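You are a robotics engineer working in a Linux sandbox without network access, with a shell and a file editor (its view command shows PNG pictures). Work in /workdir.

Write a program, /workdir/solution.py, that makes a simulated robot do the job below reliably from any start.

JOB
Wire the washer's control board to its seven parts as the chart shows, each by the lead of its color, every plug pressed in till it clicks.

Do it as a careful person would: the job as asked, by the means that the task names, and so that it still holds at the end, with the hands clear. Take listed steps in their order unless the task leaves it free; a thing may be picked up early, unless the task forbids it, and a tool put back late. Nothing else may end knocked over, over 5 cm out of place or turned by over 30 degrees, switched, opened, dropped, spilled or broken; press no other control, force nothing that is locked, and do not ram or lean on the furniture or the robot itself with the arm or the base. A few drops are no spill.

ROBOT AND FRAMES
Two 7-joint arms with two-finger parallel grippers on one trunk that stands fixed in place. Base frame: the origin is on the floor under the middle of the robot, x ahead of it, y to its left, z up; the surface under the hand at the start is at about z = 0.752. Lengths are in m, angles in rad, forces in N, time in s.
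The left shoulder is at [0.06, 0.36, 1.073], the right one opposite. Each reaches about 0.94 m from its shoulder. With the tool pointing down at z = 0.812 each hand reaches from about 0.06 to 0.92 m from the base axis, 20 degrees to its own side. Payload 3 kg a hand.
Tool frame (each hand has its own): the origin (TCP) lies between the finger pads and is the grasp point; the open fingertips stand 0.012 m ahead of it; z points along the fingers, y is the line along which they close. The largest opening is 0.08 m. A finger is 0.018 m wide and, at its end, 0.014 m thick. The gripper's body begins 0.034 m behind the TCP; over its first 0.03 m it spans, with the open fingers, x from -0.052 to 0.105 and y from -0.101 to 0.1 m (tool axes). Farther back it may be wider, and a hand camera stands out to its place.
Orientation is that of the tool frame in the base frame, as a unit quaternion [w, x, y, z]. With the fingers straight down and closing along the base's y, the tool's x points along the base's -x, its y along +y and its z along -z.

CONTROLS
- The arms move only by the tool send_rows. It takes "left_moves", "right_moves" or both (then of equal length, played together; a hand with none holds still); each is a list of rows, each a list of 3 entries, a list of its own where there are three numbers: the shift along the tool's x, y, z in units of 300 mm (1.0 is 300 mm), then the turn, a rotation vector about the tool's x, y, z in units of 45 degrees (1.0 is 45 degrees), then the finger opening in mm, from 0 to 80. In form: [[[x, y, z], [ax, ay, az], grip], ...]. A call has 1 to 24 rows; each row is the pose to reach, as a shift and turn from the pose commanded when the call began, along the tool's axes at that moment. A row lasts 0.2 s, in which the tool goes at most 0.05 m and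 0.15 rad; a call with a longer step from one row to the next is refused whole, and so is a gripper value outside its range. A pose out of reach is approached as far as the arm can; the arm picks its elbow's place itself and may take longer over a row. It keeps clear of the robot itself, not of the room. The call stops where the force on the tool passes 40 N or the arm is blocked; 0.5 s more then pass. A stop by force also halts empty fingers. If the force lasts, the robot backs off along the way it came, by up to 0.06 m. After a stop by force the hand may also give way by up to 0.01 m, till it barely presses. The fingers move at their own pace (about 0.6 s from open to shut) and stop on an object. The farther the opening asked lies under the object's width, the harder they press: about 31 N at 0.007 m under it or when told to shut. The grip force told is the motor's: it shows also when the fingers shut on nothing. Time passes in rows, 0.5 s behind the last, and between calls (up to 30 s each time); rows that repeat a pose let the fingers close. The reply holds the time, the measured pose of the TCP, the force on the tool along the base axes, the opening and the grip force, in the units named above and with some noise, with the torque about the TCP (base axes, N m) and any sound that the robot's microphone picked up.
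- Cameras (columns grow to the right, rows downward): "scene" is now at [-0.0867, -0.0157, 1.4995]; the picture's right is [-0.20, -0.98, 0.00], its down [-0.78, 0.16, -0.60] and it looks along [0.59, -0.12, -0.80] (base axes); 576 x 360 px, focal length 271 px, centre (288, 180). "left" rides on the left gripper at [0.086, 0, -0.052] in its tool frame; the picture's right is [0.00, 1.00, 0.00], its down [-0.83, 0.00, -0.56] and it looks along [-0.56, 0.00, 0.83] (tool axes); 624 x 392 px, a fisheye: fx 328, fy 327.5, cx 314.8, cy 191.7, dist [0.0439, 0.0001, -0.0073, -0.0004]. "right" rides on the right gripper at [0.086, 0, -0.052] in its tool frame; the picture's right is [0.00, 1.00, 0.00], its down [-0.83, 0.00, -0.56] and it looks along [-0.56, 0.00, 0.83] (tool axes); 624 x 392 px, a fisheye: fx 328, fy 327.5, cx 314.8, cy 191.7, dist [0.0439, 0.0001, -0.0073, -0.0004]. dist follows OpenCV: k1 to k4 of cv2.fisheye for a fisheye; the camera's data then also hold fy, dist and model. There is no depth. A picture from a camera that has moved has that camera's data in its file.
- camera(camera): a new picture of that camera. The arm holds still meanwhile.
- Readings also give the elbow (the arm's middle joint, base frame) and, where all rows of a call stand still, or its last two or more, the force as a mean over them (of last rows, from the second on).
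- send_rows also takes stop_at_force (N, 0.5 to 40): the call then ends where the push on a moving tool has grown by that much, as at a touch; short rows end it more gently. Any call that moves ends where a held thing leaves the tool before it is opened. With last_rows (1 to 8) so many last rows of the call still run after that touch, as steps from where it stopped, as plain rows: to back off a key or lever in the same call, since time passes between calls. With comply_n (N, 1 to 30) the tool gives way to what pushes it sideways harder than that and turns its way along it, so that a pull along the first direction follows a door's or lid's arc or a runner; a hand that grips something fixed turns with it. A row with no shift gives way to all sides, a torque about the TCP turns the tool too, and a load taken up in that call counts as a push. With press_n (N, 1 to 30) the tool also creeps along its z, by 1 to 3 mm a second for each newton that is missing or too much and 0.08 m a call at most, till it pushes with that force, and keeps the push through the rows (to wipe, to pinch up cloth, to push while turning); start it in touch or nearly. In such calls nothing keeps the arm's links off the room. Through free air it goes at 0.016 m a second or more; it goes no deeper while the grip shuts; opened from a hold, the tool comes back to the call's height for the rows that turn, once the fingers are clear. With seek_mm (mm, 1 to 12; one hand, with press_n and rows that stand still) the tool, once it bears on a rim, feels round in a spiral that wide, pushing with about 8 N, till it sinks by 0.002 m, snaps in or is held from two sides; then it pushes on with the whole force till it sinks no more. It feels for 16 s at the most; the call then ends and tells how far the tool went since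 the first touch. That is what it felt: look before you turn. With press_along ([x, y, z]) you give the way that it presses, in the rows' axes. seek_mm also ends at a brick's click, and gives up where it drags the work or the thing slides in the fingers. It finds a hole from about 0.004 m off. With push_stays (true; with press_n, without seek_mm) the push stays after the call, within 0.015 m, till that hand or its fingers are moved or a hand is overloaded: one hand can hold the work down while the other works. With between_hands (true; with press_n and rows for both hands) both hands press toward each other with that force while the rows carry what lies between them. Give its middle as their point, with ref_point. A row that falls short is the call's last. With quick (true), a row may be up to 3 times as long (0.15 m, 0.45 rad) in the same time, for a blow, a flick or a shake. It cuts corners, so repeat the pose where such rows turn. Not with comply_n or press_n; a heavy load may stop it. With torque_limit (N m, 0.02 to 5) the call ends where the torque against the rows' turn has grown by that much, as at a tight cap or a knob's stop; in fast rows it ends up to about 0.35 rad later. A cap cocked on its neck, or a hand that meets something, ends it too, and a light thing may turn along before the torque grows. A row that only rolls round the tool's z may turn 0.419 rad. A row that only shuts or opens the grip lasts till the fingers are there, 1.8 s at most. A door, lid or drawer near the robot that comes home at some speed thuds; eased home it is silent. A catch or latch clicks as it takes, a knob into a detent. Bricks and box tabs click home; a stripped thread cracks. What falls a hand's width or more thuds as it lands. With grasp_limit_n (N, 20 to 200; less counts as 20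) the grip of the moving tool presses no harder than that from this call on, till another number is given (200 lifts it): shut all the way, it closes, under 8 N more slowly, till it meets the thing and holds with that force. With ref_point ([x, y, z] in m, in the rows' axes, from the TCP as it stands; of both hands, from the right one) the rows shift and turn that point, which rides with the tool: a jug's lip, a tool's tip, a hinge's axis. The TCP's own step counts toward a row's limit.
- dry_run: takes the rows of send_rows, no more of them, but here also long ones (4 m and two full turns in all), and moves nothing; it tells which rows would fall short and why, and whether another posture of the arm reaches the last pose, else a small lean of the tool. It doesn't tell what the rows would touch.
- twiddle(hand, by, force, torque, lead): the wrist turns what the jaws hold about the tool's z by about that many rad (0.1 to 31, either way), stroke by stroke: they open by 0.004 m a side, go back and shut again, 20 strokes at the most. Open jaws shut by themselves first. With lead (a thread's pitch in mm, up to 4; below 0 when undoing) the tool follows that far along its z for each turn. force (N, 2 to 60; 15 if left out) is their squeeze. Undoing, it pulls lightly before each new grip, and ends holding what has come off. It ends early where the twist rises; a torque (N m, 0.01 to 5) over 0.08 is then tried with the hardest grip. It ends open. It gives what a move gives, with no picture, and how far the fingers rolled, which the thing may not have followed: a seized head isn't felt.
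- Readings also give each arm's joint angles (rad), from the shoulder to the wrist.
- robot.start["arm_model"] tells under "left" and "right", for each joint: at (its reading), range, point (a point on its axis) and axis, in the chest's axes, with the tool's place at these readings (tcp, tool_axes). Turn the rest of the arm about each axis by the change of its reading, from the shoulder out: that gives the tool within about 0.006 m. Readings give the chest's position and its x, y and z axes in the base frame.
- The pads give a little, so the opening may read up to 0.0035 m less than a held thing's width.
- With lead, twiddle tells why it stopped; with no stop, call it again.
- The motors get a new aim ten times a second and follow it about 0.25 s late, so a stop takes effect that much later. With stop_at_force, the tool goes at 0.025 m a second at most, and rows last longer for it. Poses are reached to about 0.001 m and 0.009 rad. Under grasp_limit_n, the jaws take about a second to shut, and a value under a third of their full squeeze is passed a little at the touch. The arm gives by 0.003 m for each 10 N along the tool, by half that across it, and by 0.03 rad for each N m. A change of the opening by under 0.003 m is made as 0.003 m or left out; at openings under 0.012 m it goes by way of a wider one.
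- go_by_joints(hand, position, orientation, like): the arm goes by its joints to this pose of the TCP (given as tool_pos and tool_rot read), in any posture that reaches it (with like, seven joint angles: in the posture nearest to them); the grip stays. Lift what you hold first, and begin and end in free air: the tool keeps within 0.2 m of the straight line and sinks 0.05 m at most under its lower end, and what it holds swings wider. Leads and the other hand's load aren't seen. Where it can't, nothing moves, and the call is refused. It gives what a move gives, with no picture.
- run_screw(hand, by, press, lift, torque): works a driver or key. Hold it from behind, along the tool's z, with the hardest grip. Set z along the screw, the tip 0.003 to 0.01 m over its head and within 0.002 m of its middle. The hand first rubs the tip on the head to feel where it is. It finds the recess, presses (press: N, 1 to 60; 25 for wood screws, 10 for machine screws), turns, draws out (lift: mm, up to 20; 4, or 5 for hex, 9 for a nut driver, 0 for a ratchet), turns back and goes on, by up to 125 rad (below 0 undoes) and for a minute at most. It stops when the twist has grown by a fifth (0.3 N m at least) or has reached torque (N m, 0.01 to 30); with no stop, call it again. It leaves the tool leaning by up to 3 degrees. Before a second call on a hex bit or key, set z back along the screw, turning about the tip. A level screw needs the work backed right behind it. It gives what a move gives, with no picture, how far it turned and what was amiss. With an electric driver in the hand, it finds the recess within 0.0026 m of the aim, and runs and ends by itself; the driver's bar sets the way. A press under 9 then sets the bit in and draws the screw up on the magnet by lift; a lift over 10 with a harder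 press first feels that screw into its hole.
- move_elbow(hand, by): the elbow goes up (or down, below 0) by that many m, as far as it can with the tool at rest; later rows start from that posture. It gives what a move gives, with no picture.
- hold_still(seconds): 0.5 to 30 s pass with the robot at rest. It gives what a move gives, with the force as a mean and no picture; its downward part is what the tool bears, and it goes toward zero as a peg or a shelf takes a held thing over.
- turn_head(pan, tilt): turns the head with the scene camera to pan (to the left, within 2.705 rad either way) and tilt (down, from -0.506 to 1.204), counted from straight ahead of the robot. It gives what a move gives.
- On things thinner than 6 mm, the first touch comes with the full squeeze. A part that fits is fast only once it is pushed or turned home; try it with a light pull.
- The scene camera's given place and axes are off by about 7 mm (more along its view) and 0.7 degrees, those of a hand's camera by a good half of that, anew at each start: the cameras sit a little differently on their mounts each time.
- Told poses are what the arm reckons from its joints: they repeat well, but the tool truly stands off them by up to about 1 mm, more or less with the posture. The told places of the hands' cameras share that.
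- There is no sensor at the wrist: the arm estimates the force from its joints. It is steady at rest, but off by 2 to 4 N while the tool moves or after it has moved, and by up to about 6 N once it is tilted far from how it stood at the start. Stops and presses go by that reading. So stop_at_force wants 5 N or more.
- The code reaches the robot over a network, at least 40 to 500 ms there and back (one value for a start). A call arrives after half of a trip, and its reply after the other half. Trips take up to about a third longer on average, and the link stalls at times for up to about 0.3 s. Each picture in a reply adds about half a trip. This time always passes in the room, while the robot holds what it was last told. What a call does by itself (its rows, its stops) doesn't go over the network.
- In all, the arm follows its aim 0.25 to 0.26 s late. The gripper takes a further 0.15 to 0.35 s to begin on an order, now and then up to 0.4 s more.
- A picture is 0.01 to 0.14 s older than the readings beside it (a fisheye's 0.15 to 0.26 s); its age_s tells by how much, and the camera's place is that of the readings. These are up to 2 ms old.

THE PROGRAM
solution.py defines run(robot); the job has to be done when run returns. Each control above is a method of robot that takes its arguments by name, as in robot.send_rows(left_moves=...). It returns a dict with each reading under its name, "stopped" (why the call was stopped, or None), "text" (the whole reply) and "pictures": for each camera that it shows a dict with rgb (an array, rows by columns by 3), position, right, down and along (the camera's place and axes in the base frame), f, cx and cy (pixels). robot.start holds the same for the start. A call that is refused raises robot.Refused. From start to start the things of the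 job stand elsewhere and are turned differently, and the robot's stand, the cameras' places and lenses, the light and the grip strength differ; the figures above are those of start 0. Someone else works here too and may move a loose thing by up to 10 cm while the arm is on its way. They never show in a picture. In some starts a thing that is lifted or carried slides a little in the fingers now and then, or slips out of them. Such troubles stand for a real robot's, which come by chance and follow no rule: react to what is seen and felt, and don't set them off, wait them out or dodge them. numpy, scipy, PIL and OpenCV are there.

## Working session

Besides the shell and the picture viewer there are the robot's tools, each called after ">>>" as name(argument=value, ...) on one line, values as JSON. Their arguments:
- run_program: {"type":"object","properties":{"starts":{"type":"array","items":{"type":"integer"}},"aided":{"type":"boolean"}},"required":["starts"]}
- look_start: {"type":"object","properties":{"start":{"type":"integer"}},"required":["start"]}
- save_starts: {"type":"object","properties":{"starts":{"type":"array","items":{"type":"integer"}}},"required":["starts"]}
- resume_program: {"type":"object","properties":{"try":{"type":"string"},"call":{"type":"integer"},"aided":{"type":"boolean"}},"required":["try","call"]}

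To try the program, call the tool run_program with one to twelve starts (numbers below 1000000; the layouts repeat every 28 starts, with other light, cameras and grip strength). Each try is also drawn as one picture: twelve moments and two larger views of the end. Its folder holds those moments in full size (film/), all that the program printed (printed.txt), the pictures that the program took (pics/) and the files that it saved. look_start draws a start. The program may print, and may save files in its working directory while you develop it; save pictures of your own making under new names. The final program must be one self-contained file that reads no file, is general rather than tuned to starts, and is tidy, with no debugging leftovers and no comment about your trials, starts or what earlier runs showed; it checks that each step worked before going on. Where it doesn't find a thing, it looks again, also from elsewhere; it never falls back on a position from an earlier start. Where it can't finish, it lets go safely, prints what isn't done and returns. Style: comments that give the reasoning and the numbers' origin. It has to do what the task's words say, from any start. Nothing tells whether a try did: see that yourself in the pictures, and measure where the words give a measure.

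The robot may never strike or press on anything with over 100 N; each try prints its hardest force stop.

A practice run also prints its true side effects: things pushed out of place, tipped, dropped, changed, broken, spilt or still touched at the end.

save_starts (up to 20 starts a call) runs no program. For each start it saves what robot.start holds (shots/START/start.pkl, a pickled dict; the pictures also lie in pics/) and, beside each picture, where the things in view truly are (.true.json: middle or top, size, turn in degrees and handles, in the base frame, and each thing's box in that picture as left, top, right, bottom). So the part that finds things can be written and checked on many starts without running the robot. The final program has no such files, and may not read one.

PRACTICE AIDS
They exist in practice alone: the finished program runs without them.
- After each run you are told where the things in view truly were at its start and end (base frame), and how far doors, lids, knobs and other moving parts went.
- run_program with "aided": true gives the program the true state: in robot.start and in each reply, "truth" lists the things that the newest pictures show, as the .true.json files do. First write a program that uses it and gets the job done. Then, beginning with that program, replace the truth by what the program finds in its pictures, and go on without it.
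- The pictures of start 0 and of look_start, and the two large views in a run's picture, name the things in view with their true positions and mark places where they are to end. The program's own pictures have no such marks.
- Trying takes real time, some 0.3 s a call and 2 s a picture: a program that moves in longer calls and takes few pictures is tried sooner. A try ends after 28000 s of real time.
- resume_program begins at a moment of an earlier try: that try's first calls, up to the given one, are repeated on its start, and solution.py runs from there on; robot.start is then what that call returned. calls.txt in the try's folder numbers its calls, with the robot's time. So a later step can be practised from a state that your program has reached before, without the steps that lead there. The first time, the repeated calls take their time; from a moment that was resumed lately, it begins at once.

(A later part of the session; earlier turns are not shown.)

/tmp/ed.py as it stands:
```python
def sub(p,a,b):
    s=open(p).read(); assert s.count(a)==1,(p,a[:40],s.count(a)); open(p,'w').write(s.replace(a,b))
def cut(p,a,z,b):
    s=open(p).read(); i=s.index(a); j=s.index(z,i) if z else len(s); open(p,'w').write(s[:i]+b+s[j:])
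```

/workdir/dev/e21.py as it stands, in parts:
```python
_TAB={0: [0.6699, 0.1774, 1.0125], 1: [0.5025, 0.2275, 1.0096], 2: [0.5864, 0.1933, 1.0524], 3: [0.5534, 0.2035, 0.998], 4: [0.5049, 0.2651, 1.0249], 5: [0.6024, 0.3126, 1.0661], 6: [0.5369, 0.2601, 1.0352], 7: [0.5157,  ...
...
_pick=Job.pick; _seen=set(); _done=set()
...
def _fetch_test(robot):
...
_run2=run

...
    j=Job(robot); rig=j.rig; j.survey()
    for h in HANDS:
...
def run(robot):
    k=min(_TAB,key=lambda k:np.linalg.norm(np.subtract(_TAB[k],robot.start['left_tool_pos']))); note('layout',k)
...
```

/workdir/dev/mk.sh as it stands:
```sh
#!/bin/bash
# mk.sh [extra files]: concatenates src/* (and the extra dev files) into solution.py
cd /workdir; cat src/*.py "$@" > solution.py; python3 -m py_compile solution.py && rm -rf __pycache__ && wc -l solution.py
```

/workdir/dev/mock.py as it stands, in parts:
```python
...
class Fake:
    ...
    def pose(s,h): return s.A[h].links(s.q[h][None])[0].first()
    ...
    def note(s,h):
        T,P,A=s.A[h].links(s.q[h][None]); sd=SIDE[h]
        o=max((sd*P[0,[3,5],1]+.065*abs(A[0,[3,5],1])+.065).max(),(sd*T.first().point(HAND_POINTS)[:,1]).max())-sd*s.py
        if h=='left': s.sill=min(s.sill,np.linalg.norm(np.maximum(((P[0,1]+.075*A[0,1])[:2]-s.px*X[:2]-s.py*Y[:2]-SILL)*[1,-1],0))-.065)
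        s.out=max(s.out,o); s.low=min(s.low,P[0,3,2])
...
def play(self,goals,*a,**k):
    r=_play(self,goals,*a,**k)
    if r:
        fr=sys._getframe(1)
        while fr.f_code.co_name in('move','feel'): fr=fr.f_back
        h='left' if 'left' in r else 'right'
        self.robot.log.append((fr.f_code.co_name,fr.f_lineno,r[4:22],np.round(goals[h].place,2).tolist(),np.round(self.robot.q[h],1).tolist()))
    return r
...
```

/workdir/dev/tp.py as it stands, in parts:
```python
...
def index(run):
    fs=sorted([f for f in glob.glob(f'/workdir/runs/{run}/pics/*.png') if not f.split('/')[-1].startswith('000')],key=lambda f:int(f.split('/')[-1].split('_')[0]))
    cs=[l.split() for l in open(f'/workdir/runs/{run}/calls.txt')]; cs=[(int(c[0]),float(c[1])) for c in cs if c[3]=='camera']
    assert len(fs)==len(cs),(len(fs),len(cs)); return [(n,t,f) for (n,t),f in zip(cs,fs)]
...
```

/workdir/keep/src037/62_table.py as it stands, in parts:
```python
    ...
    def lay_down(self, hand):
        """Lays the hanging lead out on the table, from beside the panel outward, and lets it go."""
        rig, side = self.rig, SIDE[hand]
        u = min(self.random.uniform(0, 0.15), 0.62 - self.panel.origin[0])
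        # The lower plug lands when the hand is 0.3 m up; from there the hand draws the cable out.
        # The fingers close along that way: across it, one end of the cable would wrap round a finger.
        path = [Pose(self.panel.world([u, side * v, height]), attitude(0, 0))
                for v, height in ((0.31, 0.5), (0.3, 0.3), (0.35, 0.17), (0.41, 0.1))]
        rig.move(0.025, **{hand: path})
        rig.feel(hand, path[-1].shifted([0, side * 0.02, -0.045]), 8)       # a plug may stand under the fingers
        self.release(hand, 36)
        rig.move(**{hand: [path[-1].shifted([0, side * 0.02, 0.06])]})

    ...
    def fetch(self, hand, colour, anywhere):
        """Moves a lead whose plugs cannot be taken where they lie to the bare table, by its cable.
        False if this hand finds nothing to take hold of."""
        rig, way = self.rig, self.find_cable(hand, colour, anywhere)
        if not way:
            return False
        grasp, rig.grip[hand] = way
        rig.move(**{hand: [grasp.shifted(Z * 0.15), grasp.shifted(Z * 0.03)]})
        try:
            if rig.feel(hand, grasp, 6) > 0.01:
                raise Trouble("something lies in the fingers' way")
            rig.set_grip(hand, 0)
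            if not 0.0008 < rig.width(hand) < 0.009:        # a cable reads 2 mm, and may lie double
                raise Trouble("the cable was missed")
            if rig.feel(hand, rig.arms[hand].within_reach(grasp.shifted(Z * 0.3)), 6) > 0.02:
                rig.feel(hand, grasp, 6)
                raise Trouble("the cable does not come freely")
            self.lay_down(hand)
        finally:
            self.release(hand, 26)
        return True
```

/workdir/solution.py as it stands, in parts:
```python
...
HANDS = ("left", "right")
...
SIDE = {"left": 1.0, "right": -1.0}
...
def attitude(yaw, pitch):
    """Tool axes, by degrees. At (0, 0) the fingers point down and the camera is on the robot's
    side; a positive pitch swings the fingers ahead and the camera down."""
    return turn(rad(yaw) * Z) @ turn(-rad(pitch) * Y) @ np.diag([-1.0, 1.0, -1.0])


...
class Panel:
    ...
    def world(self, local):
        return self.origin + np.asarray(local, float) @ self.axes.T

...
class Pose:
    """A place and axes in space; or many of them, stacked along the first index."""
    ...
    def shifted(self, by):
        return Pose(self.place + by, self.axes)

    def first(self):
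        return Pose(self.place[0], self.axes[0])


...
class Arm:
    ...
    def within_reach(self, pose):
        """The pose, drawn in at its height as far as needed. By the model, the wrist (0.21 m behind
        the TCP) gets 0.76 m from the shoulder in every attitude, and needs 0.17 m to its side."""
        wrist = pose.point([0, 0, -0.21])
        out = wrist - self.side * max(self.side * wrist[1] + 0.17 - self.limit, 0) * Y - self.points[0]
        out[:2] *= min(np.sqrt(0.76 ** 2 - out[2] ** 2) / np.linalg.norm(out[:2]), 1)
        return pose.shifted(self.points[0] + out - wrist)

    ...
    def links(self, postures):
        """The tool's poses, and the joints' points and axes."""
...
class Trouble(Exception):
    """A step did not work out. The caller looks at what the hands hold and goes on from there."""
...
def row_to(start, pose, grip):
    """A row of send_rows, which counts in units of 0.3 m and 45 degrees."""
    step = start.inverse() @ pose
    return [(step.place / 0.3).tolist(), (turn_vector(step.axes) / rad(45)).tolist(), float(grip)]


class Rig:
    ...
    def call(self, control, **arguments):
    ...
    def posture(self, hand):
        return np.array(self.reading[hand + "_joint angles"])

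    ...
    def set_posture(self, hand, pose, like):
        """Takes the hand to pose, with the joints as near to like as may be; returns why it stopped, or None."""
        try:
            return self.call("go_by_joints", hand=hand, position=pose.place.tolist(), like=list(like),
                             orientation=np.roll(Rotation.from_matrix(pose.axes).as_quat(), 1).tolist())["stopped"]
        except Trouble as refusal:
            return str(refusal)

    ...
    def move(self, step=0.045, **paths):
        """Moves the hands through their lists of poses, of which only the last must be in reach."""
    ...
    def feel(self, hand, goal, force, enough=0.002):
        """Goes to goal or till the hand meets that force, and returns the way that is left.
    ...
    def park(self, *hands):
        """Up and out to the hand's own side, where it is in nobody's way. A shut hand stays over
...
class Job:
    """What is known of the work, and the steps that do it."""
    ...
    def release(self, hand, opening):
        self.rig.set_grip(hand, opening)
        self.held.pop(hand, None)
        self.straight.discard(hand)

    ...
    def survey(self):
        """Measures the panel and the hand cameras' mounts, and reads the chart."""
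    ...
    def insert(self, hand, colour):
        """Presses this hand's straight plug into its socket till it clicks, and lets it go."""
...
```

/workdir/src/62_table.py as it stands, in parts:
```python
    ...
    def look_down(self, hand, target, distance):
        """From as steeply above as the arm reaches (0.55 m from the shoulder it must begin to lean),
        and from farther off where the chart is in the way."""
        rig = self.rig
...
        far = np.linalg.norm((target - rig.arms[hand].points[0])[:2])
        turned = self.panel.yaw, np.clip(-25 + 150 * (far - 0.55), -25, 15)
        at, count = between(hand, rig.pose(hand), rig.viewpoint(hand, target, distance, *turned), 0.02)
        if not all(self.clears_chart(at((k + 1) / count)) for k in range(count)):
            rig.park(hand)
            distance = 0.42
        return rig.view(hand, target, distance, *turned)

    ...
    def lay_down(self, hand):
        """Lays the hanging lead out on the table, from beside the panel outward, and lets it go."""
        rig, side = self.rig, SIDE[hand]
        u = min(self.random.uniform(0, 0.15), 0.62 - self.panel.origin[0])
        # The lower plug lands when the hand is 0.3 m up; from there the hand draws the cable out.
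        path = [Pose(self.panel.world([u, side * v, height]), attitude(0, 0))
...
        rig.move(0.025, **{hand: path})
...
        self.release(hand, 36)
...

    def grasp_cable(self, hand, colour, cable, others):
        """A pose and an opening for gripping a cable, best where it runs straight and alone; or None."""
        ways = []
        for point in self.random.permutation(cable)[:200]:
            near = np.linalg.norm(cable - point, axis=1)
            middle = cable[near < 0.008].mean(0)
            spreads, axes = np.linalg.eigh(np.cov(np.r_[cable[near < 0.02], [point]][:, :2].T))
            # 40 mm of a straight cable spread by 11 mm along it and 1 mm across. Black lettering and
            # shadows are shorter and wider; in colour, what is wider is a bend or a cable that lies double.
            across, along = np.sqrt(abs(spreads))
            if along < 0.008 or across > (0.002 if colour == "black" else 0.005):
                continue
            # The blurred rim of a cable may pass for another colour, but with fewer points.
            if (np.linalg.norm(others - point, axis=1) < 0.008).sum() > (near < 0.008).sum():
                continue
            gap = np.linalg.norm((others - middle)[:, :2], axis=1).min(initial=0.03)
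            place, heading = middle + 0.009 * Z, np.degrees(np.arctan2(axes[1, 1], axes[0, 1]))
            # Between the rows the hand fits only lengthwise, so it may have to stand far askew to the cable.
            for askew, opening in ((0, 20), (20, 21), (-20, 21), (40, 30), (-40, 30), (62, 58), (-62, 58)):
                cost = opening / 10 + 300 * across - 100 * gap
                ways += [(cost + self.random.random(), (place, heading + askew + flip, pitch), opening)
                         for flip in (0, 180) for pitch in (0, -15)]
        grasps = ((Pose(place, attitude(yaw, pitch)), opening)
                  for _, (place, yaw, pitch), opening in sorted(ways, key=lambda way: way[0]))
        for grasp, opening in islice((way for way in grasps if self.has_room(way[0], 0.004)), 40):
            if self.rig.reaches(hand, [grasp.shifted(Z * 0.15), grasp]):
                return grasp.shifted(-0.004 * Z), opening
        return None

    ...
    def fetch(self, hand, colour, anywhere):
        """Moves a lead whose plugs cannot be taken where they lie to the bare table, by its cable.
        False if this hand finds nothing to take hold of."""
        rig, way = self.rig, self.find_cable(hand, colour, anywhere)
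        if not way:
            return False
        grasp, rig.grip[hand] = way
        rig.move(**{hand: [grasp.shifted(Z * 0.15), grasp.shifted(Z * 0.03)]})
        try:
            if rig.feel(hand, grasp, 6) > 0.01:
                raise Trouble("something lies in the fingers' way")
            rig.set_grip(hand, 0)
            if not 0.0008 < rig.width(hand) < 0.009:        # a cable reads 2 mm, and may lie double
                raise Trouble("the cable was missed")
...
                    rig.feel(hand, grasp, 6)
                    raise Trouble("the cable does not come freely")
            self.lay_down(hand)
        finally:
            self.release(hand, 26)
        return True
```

View /workdir/v/a.png

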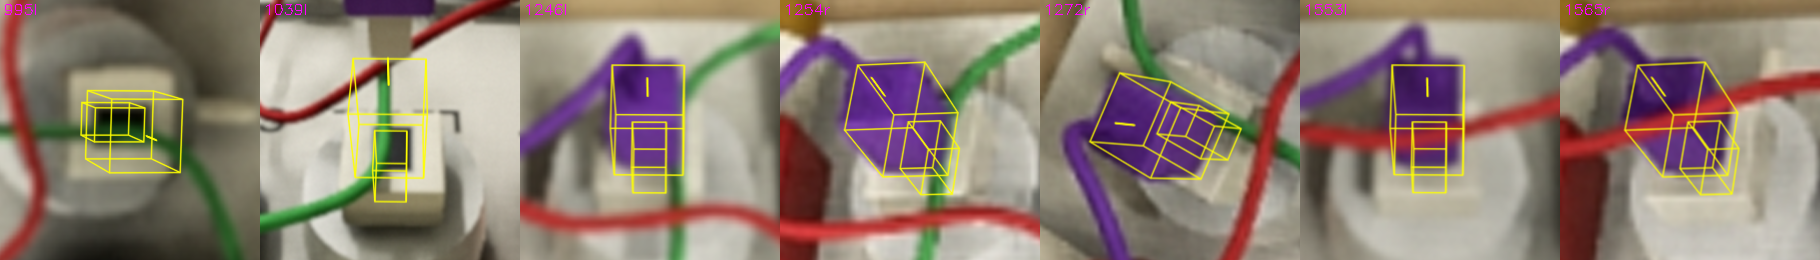

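```bash
cd /workdir; python3 - <<'E'
import sys; sys.path.insert(0,'dev')
from ed import *
p='src/62_table.py'
sub(p,'''            if rig.feel(hand, rig.arms[hand].within_reach(grasp.shifted(Z * 0.3)), 6) > 0.02:
                rig.feel(hand, grasp, 6)
                raise Trouble("the cable does not come freely")
''','''            top = rig.arms[hand].within_reach(grasp.shifted(Z * 0.3))
            if rig.play({hand: top}, 0.005, stop_at_force=6):
                self.doubtful |= self.seated        # a cable that snags under a plug may lift it without a sound
                if rig.feel(hand, top, 6) > 0.02:
                    rig.feel(hand, grasp, 6)
                    raise Trouble("the cable does not come freely")
''')
cut(p,'''        # The fingers close along that way''','''    def grasp_cable''','''        path = [Pose(self.panel.world([u, side * v, height]), attitude(0, 0))
                for v, height in ((0.31, 0.5), (0.3, 0.3), (0.34, 0.18), (0.4, 0.14))]
        rig.move(0.025, **{hand: path})
        # A plug is set down. A cable is let go while it still hangs: once it stands on its ends,
        # it springs up between the fingers and catches on a pad.
        if hand in self.held:
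            rig.feel(hand, path[-1].shifted([0, side * 0.03, -0.085]), 8)
        self.release(hand, 36)
        rig.move(**{hand: [path[-1].shifted([0, side * 0.03, 0.04])]})

''')
sub(p,'''        rig = self.rig
        far = np.linalg.norm((target''','''        rig = self.rig
        rig.grip[hand] = 80         # wide open, the fingers hide the least
        far = np.linalg.norm((target''')
E
dev/mk.sh; awk 'length>120' solution.py
python3 - <<'E'
s=open('/workdir/dev/e20.py').read()
s=s[:s.index('def run(robot):\n    k=min')]+'''
def _scatter_test(robot):
    seen=set(); dice=np.random.default_rng(int(robot.start['pictures']['scene']['rgb'].sum()))
    def pk(self,hand,colour,*a):
        _pick(self,hand,colour,*a); note('GOT',colour,self.tries[colour])
        if colour not in seen:
            seen.add(colour); rig=self.rig; u=dice.uniform(0,.13); side=SIDE[hand]
            path=[Pose(self.panel.world([u,side*v,h]),attitude(dice.uniform(-60,60),0)) for v,h in ((.31,.45),(.33,.2))]
            rig.move(.025,**{hand:path}); self.release(hand,40); note('SCATTERED'); raise Trouble('scattered')
    Job.pick=pk; _run2(robot)
def _unwind_test(robot):
    j=Job(robot); rig=j.rig; j.survey()
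    for h in HANDS:
      for q,q2 in (([0.14,-0.07,0.03,2.53,-2.7,-0.35,1.67],[0.14,-0.1,0.03,2.42,-2.6,-0.65,2.2]),([0.3,0.3,-0.05,2.6,-2.7,0.6,0],[0.3,0.3,-0.05,2.6,-2.95,0.6,0])):
        fk=lambda x:rig.arms[h].links(np.array(x)[None])[0].first()
        for x in np.linspace(rig.posture(h),q,6)[1:]: rig.set_posture(h,fk(x),x)
        P=rig.pose(h); rig.call('send_rows',**{h+'_moves':[row_to(P,fk(x),40) for x in np.linspace(rig.posture(h),q2,10)[1:]]})
        note('STUCK',h,rig.posture(h)); rig.park(h); note('PARKED',h,rig.posture(h),rig.pose(h).place)
def run(robot):
    k=min(_TAB,key=lambda k:np.linalg.norm(np.subtract(_TAB[k],robot.start['left_tool_pos']))); note('layout',k)
    if k==25: _unwind_test(robot); _fetch_test(robot)
    elif k in(15,16,19): _fetch_test(robot)
    else: _scatter_test(robot)
'''
s=s.replace("_unwind_test(robot); _fetch_test(robot)","_unwind_test(robot)")
open('/workdir/dev/e21.py','w').write(s)
E
N=3 LAY=1 python3 dev/mock.py "[(.405,-.15),(.605,-.1)]"; dev/mk.sh dev/debug.py dev/e21.py
```

```text
1556 solution.py
[ 0.405 -0.15 ] out 0.714 sill 0.013 low 1.2 swings 91 calls 681 open []
[ 0.605 -0.1  ] out 0.693 sill 0.035 low 1.07 swings 53 calls 697 open []
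     ('green', 'loose')
1740 solution.py
```

>>> run_program(starts=[15,16,19,25,24,27,0,3,12,14], aided=true)

```text
start 15: the program ran to its end; ended at 1066 s after 572 calls; force stops 0; side effects: none; picture: runs/038_start15/film.png
truly, at the start (base frame, m): yellow lead middle [0.669, 0.339, 0.743]; yellow plug middle [0.637, 0.241, 0.748], turned -96.0 degrees; yellow plug middle [0.678, 0.236, 0.748], turned -94.0 degrees; red lead middle [0.647, -0.416, 0.743]; red plug middle [0.58, -0.336, 0.748], turned -65.0 degrees; red plug middle [0.618, -0.317, 0.748], turned -66.0 degrees; purple lead middle [0.51, -0.425, 0.743]; purple plug middle [0.484, -0.325, 0.748], turned -87.0 degrees; purple plug middle [0.526, -0.322, 0.748], turned -84.0 degrees; blue lead middle [0.467, 0.358, 0.743]; blue plug middle [0.491, 0.257, 0.748], turned -67.0 degrees; blue plug middle [0.529, 0.275, 0.748], turned -123.0 degrees; green lead middle [0.732, 0.371, 0.743]; green plug middle [0.727, 0.267, 0.748], turned -80.0 degrees; green plug middle [0.769, 0.274, 0.748], turned -84.0 degrees; orange lead middle [0.56, 0.322, 0.743]
truly, at the end (base frame, m): yellow lead middle [0.669, 0.339, 0.743]; yellow plug middle [0.634, 0.241, 0.748], turned -23.0 degrees; yellow plug middle [0.687, 0.235, 0.748], turned -107.0 degrees; red lead middle [0.475, -0.397, 0.76]; red plug middle [0.585, -0.399, 0.748], turned 66.0 degrees; red plug middle [0.521, -0.327, 0.748], turned 142.0 degrees; purple lead middle [0.548, -0.477, 0.752]; purple plug middle [0.565, -0.361, 0.749], turned 87.0 degrees; purple plug middle [0.599, -0.455, 0.752], turned -25.0 degrees; blue lead middle [0.624, 0.394, 0.75]; blue plug middle [0.678, 0.276, 0.749], turned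 109.0 degrees; blue plug middle [0.628, 0.335, 0.752], turned -127.0 degrees; green lead middle [0.658, 0.35, 0.752]; green plug middle [0.574, 0.347, 0.748], turned -165.0 degrees; green plug middle [0.658, 0.244, 0.748], turned -9.0 degrees; orange lead middle [0.591, 0.402, 0.765]

start 16: the program ran to its end; ended at 813 s after 428 calls; force stops 0; side effects: none; picture: runs/038_start16/film.png
truly, at the start (base frame, m): yellow lead middle [0.6, 0.285, 0.743]; yellow plug middle [0.58, 0.183, 0.748], turned -89.0 degrees; yellow plug middle [0.622, 0.184, 0.748], turned -87.0 degrees; red lead middle [0.61, -0.51, 0.743]; red plug middle [0.553, -0.424, 0.748], turned -71.0 degrees; red plug middle [0.592, -0.408, 0.748], turned -72.0 degrees; purple lead middle [0.415, -0.454, 0.743]; purple plug middle [0.388, -0.354, 0.748], turned -87.0 degrees; purple plug middle [0.43, -0.351, 0.748], turned -84.0 degrees; blue lead middle [0.443, 0.296, 0.743]; blue plug middle [0.408, 0.198, 0.748], turned -100.0 degrees; blue plug middle [0.449, 0.192, 0.748], turned -97.0 degrees; green lead middle [0.695, 0.293, 0.743]; green plug middle [0.692, 0.189, 0.748], turned -78.0 degrees; green plug middle [0.733, 0.196, 0.748], turned -83.0 degrees; orange lead middle [0.534, 0.305, 0.743]
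truly, at the end (base frame, m): yellow lead middle [0.568, 0.297, 0.747]; yellow plug middle [0.512, 0.208, 0.749], turned -8.0 degrees; yellow plug middle [0.493, 0.242, 0.749], turned 152.0 degrees; red lead middle [0.61, -0.511, 0.743]; red plug middle [0.552, -0.424, 0.748], turned -107.0 degrees; red plug middle [0.592, -0.408, 0.748], turned -118.0 degrees; purple lead middle [0.51, -0.506, 0.754]; purple plug middle [0.603, -0.493, 0.748], turned -116.0 degrees; purple plug middle [0.572, -0.401, 0.751], turned 51.0 degrees; blue lead middle [0.587, 0.309, 0.748]; blue plug middle [0.518, 0.336, 0.748], turned -122.0 degrees; blue plug middle [0.579, 0.201, 0.748], turned 99.0 degrees; green lead middle [0.5, 0.297, 0.749]; green plug middle [0.508, 0.232, 0.748], turned -41.0 degrees; green plug middle [0.554, 0.205, 0.75], turned 31.0 degrees; orange lead middle [0.572, 0.346, 0.751]

start 19: the program ran to its end; ended at 1028 s after 507 calls; force stops 0; side effects: none; picture: runs/038_start19/film.png
truly, at the start (base frame, m): yellow lead middle [0.57, 0.269, 0.743]; yellow plug middle [0.582, 0.166, 0.748], turned -71.0 degrees; yellow plug middle [0.622, 0.18, 0.748], turned -69.0 degrees; red lead middle [0.523, -0.481, 0.743]; red plug middle [0.527, -0.377, 0.748], turned -106.0 degrees; red plug middle [0.568, -0.387, 0.748], turned -107.0 degrees; purple lead middle [0.412, -0.441, 0.743]; purple plug middle [0.394, -0.338, 0.748], turned -91.0 degrees; purple plug middle [0.436, -0.339, 0.748], turned -88.0 degrees; blue lead middle [0.43, 0.315, 0.743]; blue plug middle [0.426, 0.211, 0.748], turned -83.0 degrees; blue plug middle [0.467, 0.218, 0.748], turned -58.0 degrees; green lead middle [0.719, 0.278, 0.743]; green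 plug middle [0.682, 0.181, 0.748], turned -98.0 degrees; green plug middle [0.723, 0.174, 0.748], turned -102.0 degrees; orange lead middle [0.478, 0.264, 0.745]
truly, at the end (base frame, m): yellow lead middle [0.57, 0.269, 0.743]; yellow plug middle [0.582, 0.166, 0.748], turned -68.0 degrees; yellow plug middle [0.622, 0.179, 0.748], turned -52.0 degrees; red lead middle [0.526, -0.481, 0.743]; red plug middle [0.526, -0.378, 0.748], turned 81.0 degrees; red plug middle [0.568, -0.386, 0.748], turned 87.0 degrees; purple lead middle [0.591, -0.501, 0.758]; purple plug middle [0.507, -0.471, 0.752], turned -92.0 degrees; purple plug middle [0.542, -0.412, 0.748], turned -45.0 degrees; blue lead middle [0.625, 0.323, 0.749]; blue plug middle [0.56, 0.299, 0.748], turned 161.0 degrees; blue plug middle [0.62, 0.228, 0.748], turned 12.0 degrees; green lead middle [0.565, 0.299, 0.748]; green plug middle [0.589, 0.198, 0.748], turned -41.0 degrees; green plug middle [0.641, 0.28, 0.748], turned -175.0 degrees; orange lead middle [0.612, 0.345, 0.754]

start 25: the program ran to its end; ended at 161 s after 95 calls; force stops 0; side effects: none; picture: runs/038_start25/film.png
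truly, at the start (base frame, m): yellow lead middle [0.554, 0.388, 0.743]; yellow plug middle [0.528, 0.288, 0.748], turned -92.0 degrees; yellow plug middle [0.57, 0.286, 0.748], turned -90.0 degrees; red lead middle [0.558, -0.4, 0.743]; red plug middle [0.51, -0.308, 0.748], turned -77.0 degrees; red plug middle [0.551, -0.297, 0.748], turned -78.0 degrees; purple lead middle [0.447, -0.372, 0.743]; purple plug middle [0.423, -0.271, 0.748], turned -89.0 degrees; purple plug middle [0.465, -0.27, 0.748], turned -85.0 degrees; blue lead middle [0.34, 0.366, 0.743]; blue plug middle [0.347, 0.263, 0.748], turned -78.0 degrees; blue plug middle [0.388, 0.274, 0.748], turned -74.0 degrees; green lead middle [0.69, 0.407, 0.743]; green plug middle [0.643, 0.315, 0.748], turned -104.0 degrees; green plug middle [0.684, 0.304, 0.748], turned -108.0 degrees; orange lead middle [0.479, 0.39, 0.743]
truly, at the end (base frame, m): yellow lead middle [0.554, 0.388, 0.743]; yellow plug middle [0.528, 0.288, 0.748], turned -92.0 degrees; yellow plug middle [0.57, 0.286, 0.748], turned -90.0 degrees; red lead middle [0.558, -0.4, 0.743]; red plug middle [0.51, -0.308, 0.748], turned -77.0 degrees; red plug middle [0.551, -0.297, 0.748], turned -78.0 degrees; purple lead middle [0.447, -0.372, 0.743]; purple plug middle [0.423, -0.271, 0.748], turned -89.0 degrees; purple plug middle [0.465, -0.27, 0.748], turned -85.0 degrees; blue lead middle [0.34, 0.366, 0.743]; blue plug middle [0.347, 0.263, 0.748], turned -78.0 degrees; blue plug middle [0.388, 0.274, 0.748], turned -74.0 degrees; green lead middle [0.69, 0.407, 0.743]; green plug middle [0.643, 0.315, 0.748], turned -104.0 degrees; green plug middle [0.684, 0.304, 0.748], turned -108.0 degrees; orange lead middle [0.479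, 0.39, 0.743]

start 24: the program ran to its end; ended at 2110 s after 1217 calls; force stops 0; side effects: none; picture: runs/038_start24/film.png
truly, at the start (base frame, m): yellow lead middle [0.5, 0.26, 0.743]; yellow plug middle [0.478, 0.158, 0.748], turned -90.0 degrees; yellow plug middle [0.52, 0.158, 0.748], turned -88.0 degrees; red lead middle [0.481, -0.528, 0.743]; red plug middle [0.46, -0.426, 0.748], turned -92.0 degrees; red plug middle [0.502, -0.426, 0.748], turned -93.0 degrees; purple lead middle [0.293, -0.499, 0.743]; purple plug middle [0.317, -0.398, 0.748], turned -113.0 degrees; purple plug middle [0.355, -0.415, 0.748], turned -111.0 degrees; blue lead middle [0.335, 0.237, 0.743]; blue plug middle [0.309, 0.137, 0.748], turned -96.0 degrees; blue plug middle [0.351, 0.134, 0.748], turned -92.0 degrees; green lead middle [0.719, 0.192, 0.743]; green plug middle [0.662, 0.105, 0.748], turned -111.0 degrees; green plug middle [0.7, 0.089, 0.748], turned -115.0 degrees; orange lead middle [0.41, 0.269, 0.743]
truly, at the end (base frame, m): yellow lead middle [0.46, 0.013, 0.832]; yellow plug middle [0.56, 0.036, 0.804], turned 180.0 degrees; yellow plug middle [0.405, -0.066, 0.784], turned 1.0 degrees; red lead middle [0.47, -0.034, 0.857]; red plug middle [0.56, -0.026, 0.804], turned 0.0 degrees; red plug middle [0.405, -0.108, 0.784], turned -180.0 degrees; purple lead middle [0.482, -0.031, 0.865]; purple plug middle [0.56, -0.088, 0.804], turned 179.0 degrees; purple plug middle [0.405, -0.024, 0.784], turned 179.0 degrees; blue lead middle [0.477, -0.121, 0.828]; blue plug middle [0.405, -0.192, 0.784], turned 1.0 degrees; blue plug middle [0.56, -0.15, 0.804], turned -180.0 degrees; green lead middle [0.477, -0.209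, 0.802]; green plug middle [0.405, -0.276, 0.784], turned -180.0 degrees; green plug middle [0.56, -0.212, 0.804], turned 1.0 degrees; orange lead middle [0.498, -0.195, 0.81]
All seven leads are plugged in.
Steps that failed on the way: 13. Plugs that slipped from the fingers: 0. Touches of an arm on the room: 5.

start 27: the program ran to its end; ended at 2749 s after 1380 calls; force stops 0; side effects: none; picture: runs/038_start27/film.png
truly, at the start (base frame, m): yellow lead middle [0.499, 0.233, 0.743]; yellow plug middle [0.496, 0.129, 0.748], turned -80.0 degrees; yellow plug middle [0.537, 0.137, 0.748], turned -78.0 degrees; red lead middle [0.465, -0.538, 0.743]; red plug middle [0.46, -0.434, 0.748], turned -102.0 degrees; red plug middle [0.501, -0.441, 0.748], turned -103.0 degrees; purple lead middle [0.328, -0.514, 0.743]; purple plug middle [0.318, -0.41, 0.748], turned -97.0 degrees; purple plug middle [0.36, -0.415, 0.748], turned -93.0 degrees; blue lead middle [0.372, 0.242, 0.744]; blue plug middle [0.322, 0.15, 0.748], turned -179.0 degrees; blue plug middle [0.362, 0.14, 0.748], turned -153.0 degrees; green lead middle [0.682, 0.21, 0.743]; green plug middle [0.616, 0.13, 0.748], turned -117.0 degrees; green plug middle [0.653, 0.11, 0.748], turned -121.0 degrees; orange lead middle [0.423, 0.221, 0.744]
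truly, at the end (base frame, m): yellow lead middle [0.491, -0.005, 0.846]; yellow plug middle [0.405, -0.066, 0.784], turned -180.0 degrees; yellow plug middle [0.56, 0.036, 0.804], turned -180.0 degrees; red lead middle [0.476, -0.028, 0.819]; red plug middle [0.56, -0.026, 0.804], turned 1.0 degrees; red plug middle [0.405, -0.108, 0.784], turned 0.0 degrees; purple lead middle [0.497, -0.025, 0.801]; purple plug middle [0.56, -0.088, 0.804], turned -180.0 degrees; purple plug middle [0.405, -0.024, 0.784], turned -1.0 degrees; blue lead middle [0.487, -0.14, 0.799]; blue plug middle [0.56, -0.15, 0.804], turned -180.0 degrees; blue plug middle [0.405, -0.192, 0.784], turned 0.0 degrees; green lead middle [0.469, -0.211, 0.804]; green plug middle [0.405, -0.276, 0.784], turned 0.0 degrees; green plug middle [0.56, -0.212, 0.804], turned 0.0 degrees; orange lead middle [0.494, -0.198, 0.804]
All seven leads are plugged in.
Steps that failed on the way: 20. Plugs that slipped from the fingers: 0. Touches of an arm on the room: 0.

start 0: the program ran to its end; ended at 2554 s after 1223 calls; force stops 0; side effects: none; picture: runs/038_start0/film.png
truly, at the start (base frame, m): yellow lead middle [0.547, 0.31, 0.745]; yellow plug middle [0.547, 0.206, 0.748], turned -78.0 degrees; yellow plug middle [0.586, 0.215, 0.748], turned -138.0 degrees; red lead middle [0.578, -0.47, 0.743]; red plug middle [0.507, -0.392, 0.748], turned -65.0 degrees; red plug middle [0.544, -0.373, 0.748], turned -66.0 degrees; purple lead middle [0.377, -0.509, 0.743]; purple plug middle [0.342, -0.411, 0.748], turned -82.0 degrees; purple plug middle [0.383, -0.405, 0.748], turned -79.0 degrees; blue lead middle [0.355, 0.284, 0.743]; blue plug middle [0.365, 0.181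, 0.748], turned -75.0 degrees; blue plug middle [0.405, 0.193, 0.748], turned -72.0 degrees; green lead middle [0.725, 0.278, 0.743]; green plug middle [0.656, 0.2, 0.748], turned -119.0 degrees; green plug middle [0.692, 0.179, 0.748], turned -123.0 degrees; orange lead middle [0.521, 0.31, 0.744]
truly, at the end (base frame, m): yellow lead middle [0.513, 0.063, 0.823]; yellow plug middle [0.455, -0.016, 0.784], turned -180.0 degrees; yellow plug middle [0.61, 0.086, 0.804], turned 0.0 degrees; red lead middle [0.552, -0.058, 0.828]; red plug middle [0.455, -0.058, 0.784], turned 0.0 degrees; red plug middle [0.61, 0.024, 0.804], turned -180.0 degrees; purple lead middle [0.517, -0.034, 0.85]; purple plug middle [0.455, 0.026, 0.784], turned 0.0 degrees; purple plug middle [0.61, -0.038, 0.804], turned -180.0 degrees; blue lead middle [0.53, -0.072, 0.821]; blue plug middle [0.455, -0.142, 0.784], turned 1.0 degrees; blue plug middle [0.61, -0.1, 0.804], turned -180.0 degrees; green lead middle [0.518, -0.162, 0.807]; green plug middle [0.455, -0.226, 0.784], turned 0.0 degrees; green plug middle [0.61, -0.162, 0.804], turned 0.0 degrees; orange lead middle [0.522, -0.172, 0.801]
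All seven leads are plugged in.
Steps that failed on the way: 15. Plugs that slipped from the fingers: 0. Touches of an arm on the room: 0.

start 3: the program ran to its end; ended at 2167 s after 1324 calls; force stops 0; side effects: none; picture: runs/038_start3/film.png
truly, at the start (base frame, m): yellow lead middle [0.501, 0.349, 0.744]; yellow plug middle [0.483, 0.244, 0.748], turned 166.0 degrees; yellow plug middle [0.52, 0.25, 0.748], turned -120.0 degrees; red lead middle [0.466, -0.429, 0.743]; red plug middle [0.424, -0.334, 0.748], turned -80.0 degrees; red plug middle [0.465, -0.325, 0.748], turned -81.0 degrees; purple lead middle [0.336, -0.434, 0.743]; purple plug middle [0.331, -0.331, 0.748], turned -99.0 degrees; purple plug middle [0.372, -0.337, 0.748], turned -96.0 degrees; blue lead middle [0.281, 0.331, 0.743]; blue plug middle [0.293, 0.228, 0.748], turned -80.0 degrees; blue plug middle [0.333, 0.241, 0.748], turned -73.0 degrees; green lead middle [0.556, 0.341, 0.744]; green plug middle [0.571, 0.238, 0.748], turned -56.0 degrees; green plug middle [0.61, 0.253, 0.748], turned -30.0 degrees; orange lead middle [0.435, 0.347, 0.743]
truly, at the end (base frame, m): yellow lead middle [0.494, 0.077, 0.795]; yellow plug middle [0.405, 0.034, 0.784], turned -180.0 degrees; yellow plug middle [0.56, 0.136, 0.804], turned 179.0 degrees; red lead middle [0.502, -0.002, 0.82]; red plug middle [0.405, -0.008, 0.784], turned 1.0 degrees; red plug middle [0.56, 0.074, 0.804], turned -180.0 degrees; purple lead middle [0.479, 0.024, 0.804]; purple plug middle [0.56, 0.012, 0.804], turned 179.0 degrees; purple plug middle [0.405, 0.076, 0.784], turned -180.0 degrees; blue lead middle [0.479, -0.058, 0.808]; blue plug middle [0.405, -0.092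, 0.784], turned -180.0 degrees; blue plug middle [0.56, -0.05, 0.804], turned 0.0 degrees; green lead middle [0.468, -0.099, 0.836]; green plug middle [0.56, -0.112, 0.804], turned 0.0 degrees; green plug middle [0.405, -0.176, 0.784], turned -1.0 degrees; orange lead middle [0.487, -0.1, 0.858]
All seven leads are plugged in.
Steps that failed on the way: 18. Plugs that slipped from the fingers: 0. Touches of an arm on the room: 0.

start 12: the program ran to its end; ended at 2281 s after 1154 calls; force stops 0; side effects: none; picture: runs/038_start12/film.png
truly, at the start (base frame, m): yellow lead middle [0.662, 0.325, 0.744]; yellow plug middle [0.635, 0.229, 0.748], turned -74.0 degrees; yellow plug middle [0.677, 0.219, 0.748], turned -52.0 degrees; red lead middle [0.654, -0.475, 0.745]; red plug middle [0.583, -0.397, 0.748], turned -58.0 degrees; red plug middle [0.62, -0.379, 0.748], turned -63.0 degrees; purple lead middle [0.491, -0.483, 0.743]; purple plug middle [0.459, -0.384, 0.748], turned -84.0 degrees; purple plug middle [0.501, -0.38, 0.748], turned -81.0 degrees; blue lead middle [0.467, 0.281, 0.743]; blue plug middle [0.438, 0.182, 0.748], turned -98.0 degrees; blue plug middle [0.479, 0.178, 0.748], turned -94.0 degrees; green lead middle [0.7, 0.335, 0.744]; green plug middle [0.721, 0.233, 0.748], turned -69.0 degrees; green plug middle [0.753, 0.247, 0.748], turned -52.0 degrees; orange lead middle [0.548, 0.292, 0.743]
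truly, at the end (base frame, m): yellow lead middle [0.65, 0.006, 0.806]; yellow plug middle [0.71, 0.086, 0.804], turned 0.0 degrees; yellow plug middle [0.555, -0.016, 0.784], turned -180.0 degrees; red lead middle [0.657, -0.048, 0.829]; red plug middle [0.555, -0.058, 0.784], turned 0.0 degrees; red plug middle [0.71, 0.024, 0.804], turned -180.0 degrees; purple lead middle [0.631, 0.044, 0.842]; purple plug middle [0.71, -0.038, 0.804], turned 0.0 degrees; purple plug middle [0.555, 0.026, 0.784], turned 179.0 degrees; blue lead middle [0.625, -0.088, 0.801]; blue plug middle [0.555, -0.142, 0.784], turned -180.0 degrees; blue plug middle [0.71, -0.1, 0.804], turned 0.0 degrees; green lead middle [0.625, -0.161, 0.802]; green plug middle [0.555, -0.226, 0.784], turned 0.0 degrees; green plug middle [0.71, -0.162, 0.804], turned 0.0 degrees; orange lead middle [0.617, -0.183, 0.814]
Not done: these leads are not plugged in at both ends: black
Steps that failed on the way: 9. Plugs that slipped from the fingers: 0. Touches of an arm on the room: 0.

start 14: the program ran to its end; ended at 2597 s after 1413 calls; force stops 13, the hardest at 59 N; side effects: none; picture: runs/038_start14/film.png
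truly, at the start (base frame, m): yellow lead middle [0.531, 0.287, 0.743]; yellow plug middle [0.498, 0.193, 0.748], turned -107.0 degrees; yellow plug middle [0.538, 0.181, 0.748], turned -157.0 degrees; red lead middle [0.452, -0.521, 0.746]; red plug middle [0.406, -0.427, 0.748], turned -81.0 degrees; red plug middle [0.474, -0.414, 0.748], turned -88.0 degrees; purple lead middle [0.399, -0.508, 0.743]; purple plug middle [0.345, -0.419, 0.748], turned -68.0 degrees; purple plug middle [0.385, -0.405, 0.748], turned -19.0 degrees; blue lead middle [0.31, 0.303, 0.743]; blue plug middle [0.304, 0.2, 0.748], turned -84.0 degrees; blue plug middle [0.346, 0.206, 0.748], turned -81.0 degrees; green lead middle [0.615, 0.325, 0.743]; green plug middle [0.557, 0.239, 0.748], turned -68.0 degrees; green plug middle [0.595, 0.223, 0.748], turned -116.0 degrees; orange lead middle [0.409, 0.267, 0.743]
truly, at the end (base frame, m): yellow lead middle [0.492, 0.015, 0.799]; yellow plug middle [0.405, -0.016, 0.784], turned 0.0 degrees; yellow plug middle [0.56, 0.086, 0.804], turned 180.0 degrees; red lead middle [0.499, -0.054, 0.867]; red plug middle [0.405, -0.058, 0.784], turned 0.0 degrees; red plug middle [0.56, 0.024, 0.804], turned 0.0 degrees; purple lead middle [0.475, -0.048, 0.859]; purple plug middle [0.405, 0.026, 0.785], turned 0.0 degrees; purple plug middle [0.559, -0.038, 0.805], turned 180.0 degrees; blue lead middle [0.49, -0.15, 0.798]; blue plug middle [0.56, -0.1, 0.804], turned 0.0 degrees; blue plug middle [0.405, -0.142, 0.784], turned -180.0 degrees; green lead middle [0.5, -0.223, 0.806]; green plug middle [0.56, -0.162, 0.804], turned 0.0 degrees; green plug middle [0.405, -0.226, 0.784], turned 180.0 degrees; orange lead middle [0.483, -0.158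, 0.789]
All seven leads are plugged in.
Steps that failed on the way: 24. Plugs that slipped from the fingers: 0. Touches of an arm on the room: 0.
```

```bash
cd /workdir && ls && cat dev/mk.sh && wc -l src/* && ls runs | tail -15
```

```text
dev
keep
pics
runs
shots
solution.py
src
start0
v
#!/bin/bash
# mk.sh [extra files]: concatenates src/* (and the extra dev files) into solution.py
cd /workdir; cat src/*.py "$@" > solution.py; python3 -m py_compile solution.py && rm -rf __pycache__ && wc -l solution.py
   78 src/10_head.py
  182 src/20_picture.py
   30 src/30_colour.py
   36 src/35_chart.py
  195 src/40_plug.py
  105 src/45_arm.py
  189 src/50_rig.py
  119 src/60_job.py
  219 src/62_table.py
  110 src/64_hands.py
  139 src/66_plugging.py
  154 src/68_order.py
 1556 total
037_start24
037_start25
037_start26
037_start4
037_start9
038_start0
038_start12
038_start14
038_start15
038_start16
038_start19
038_start24
038_start25
038_start27
038_start3
```

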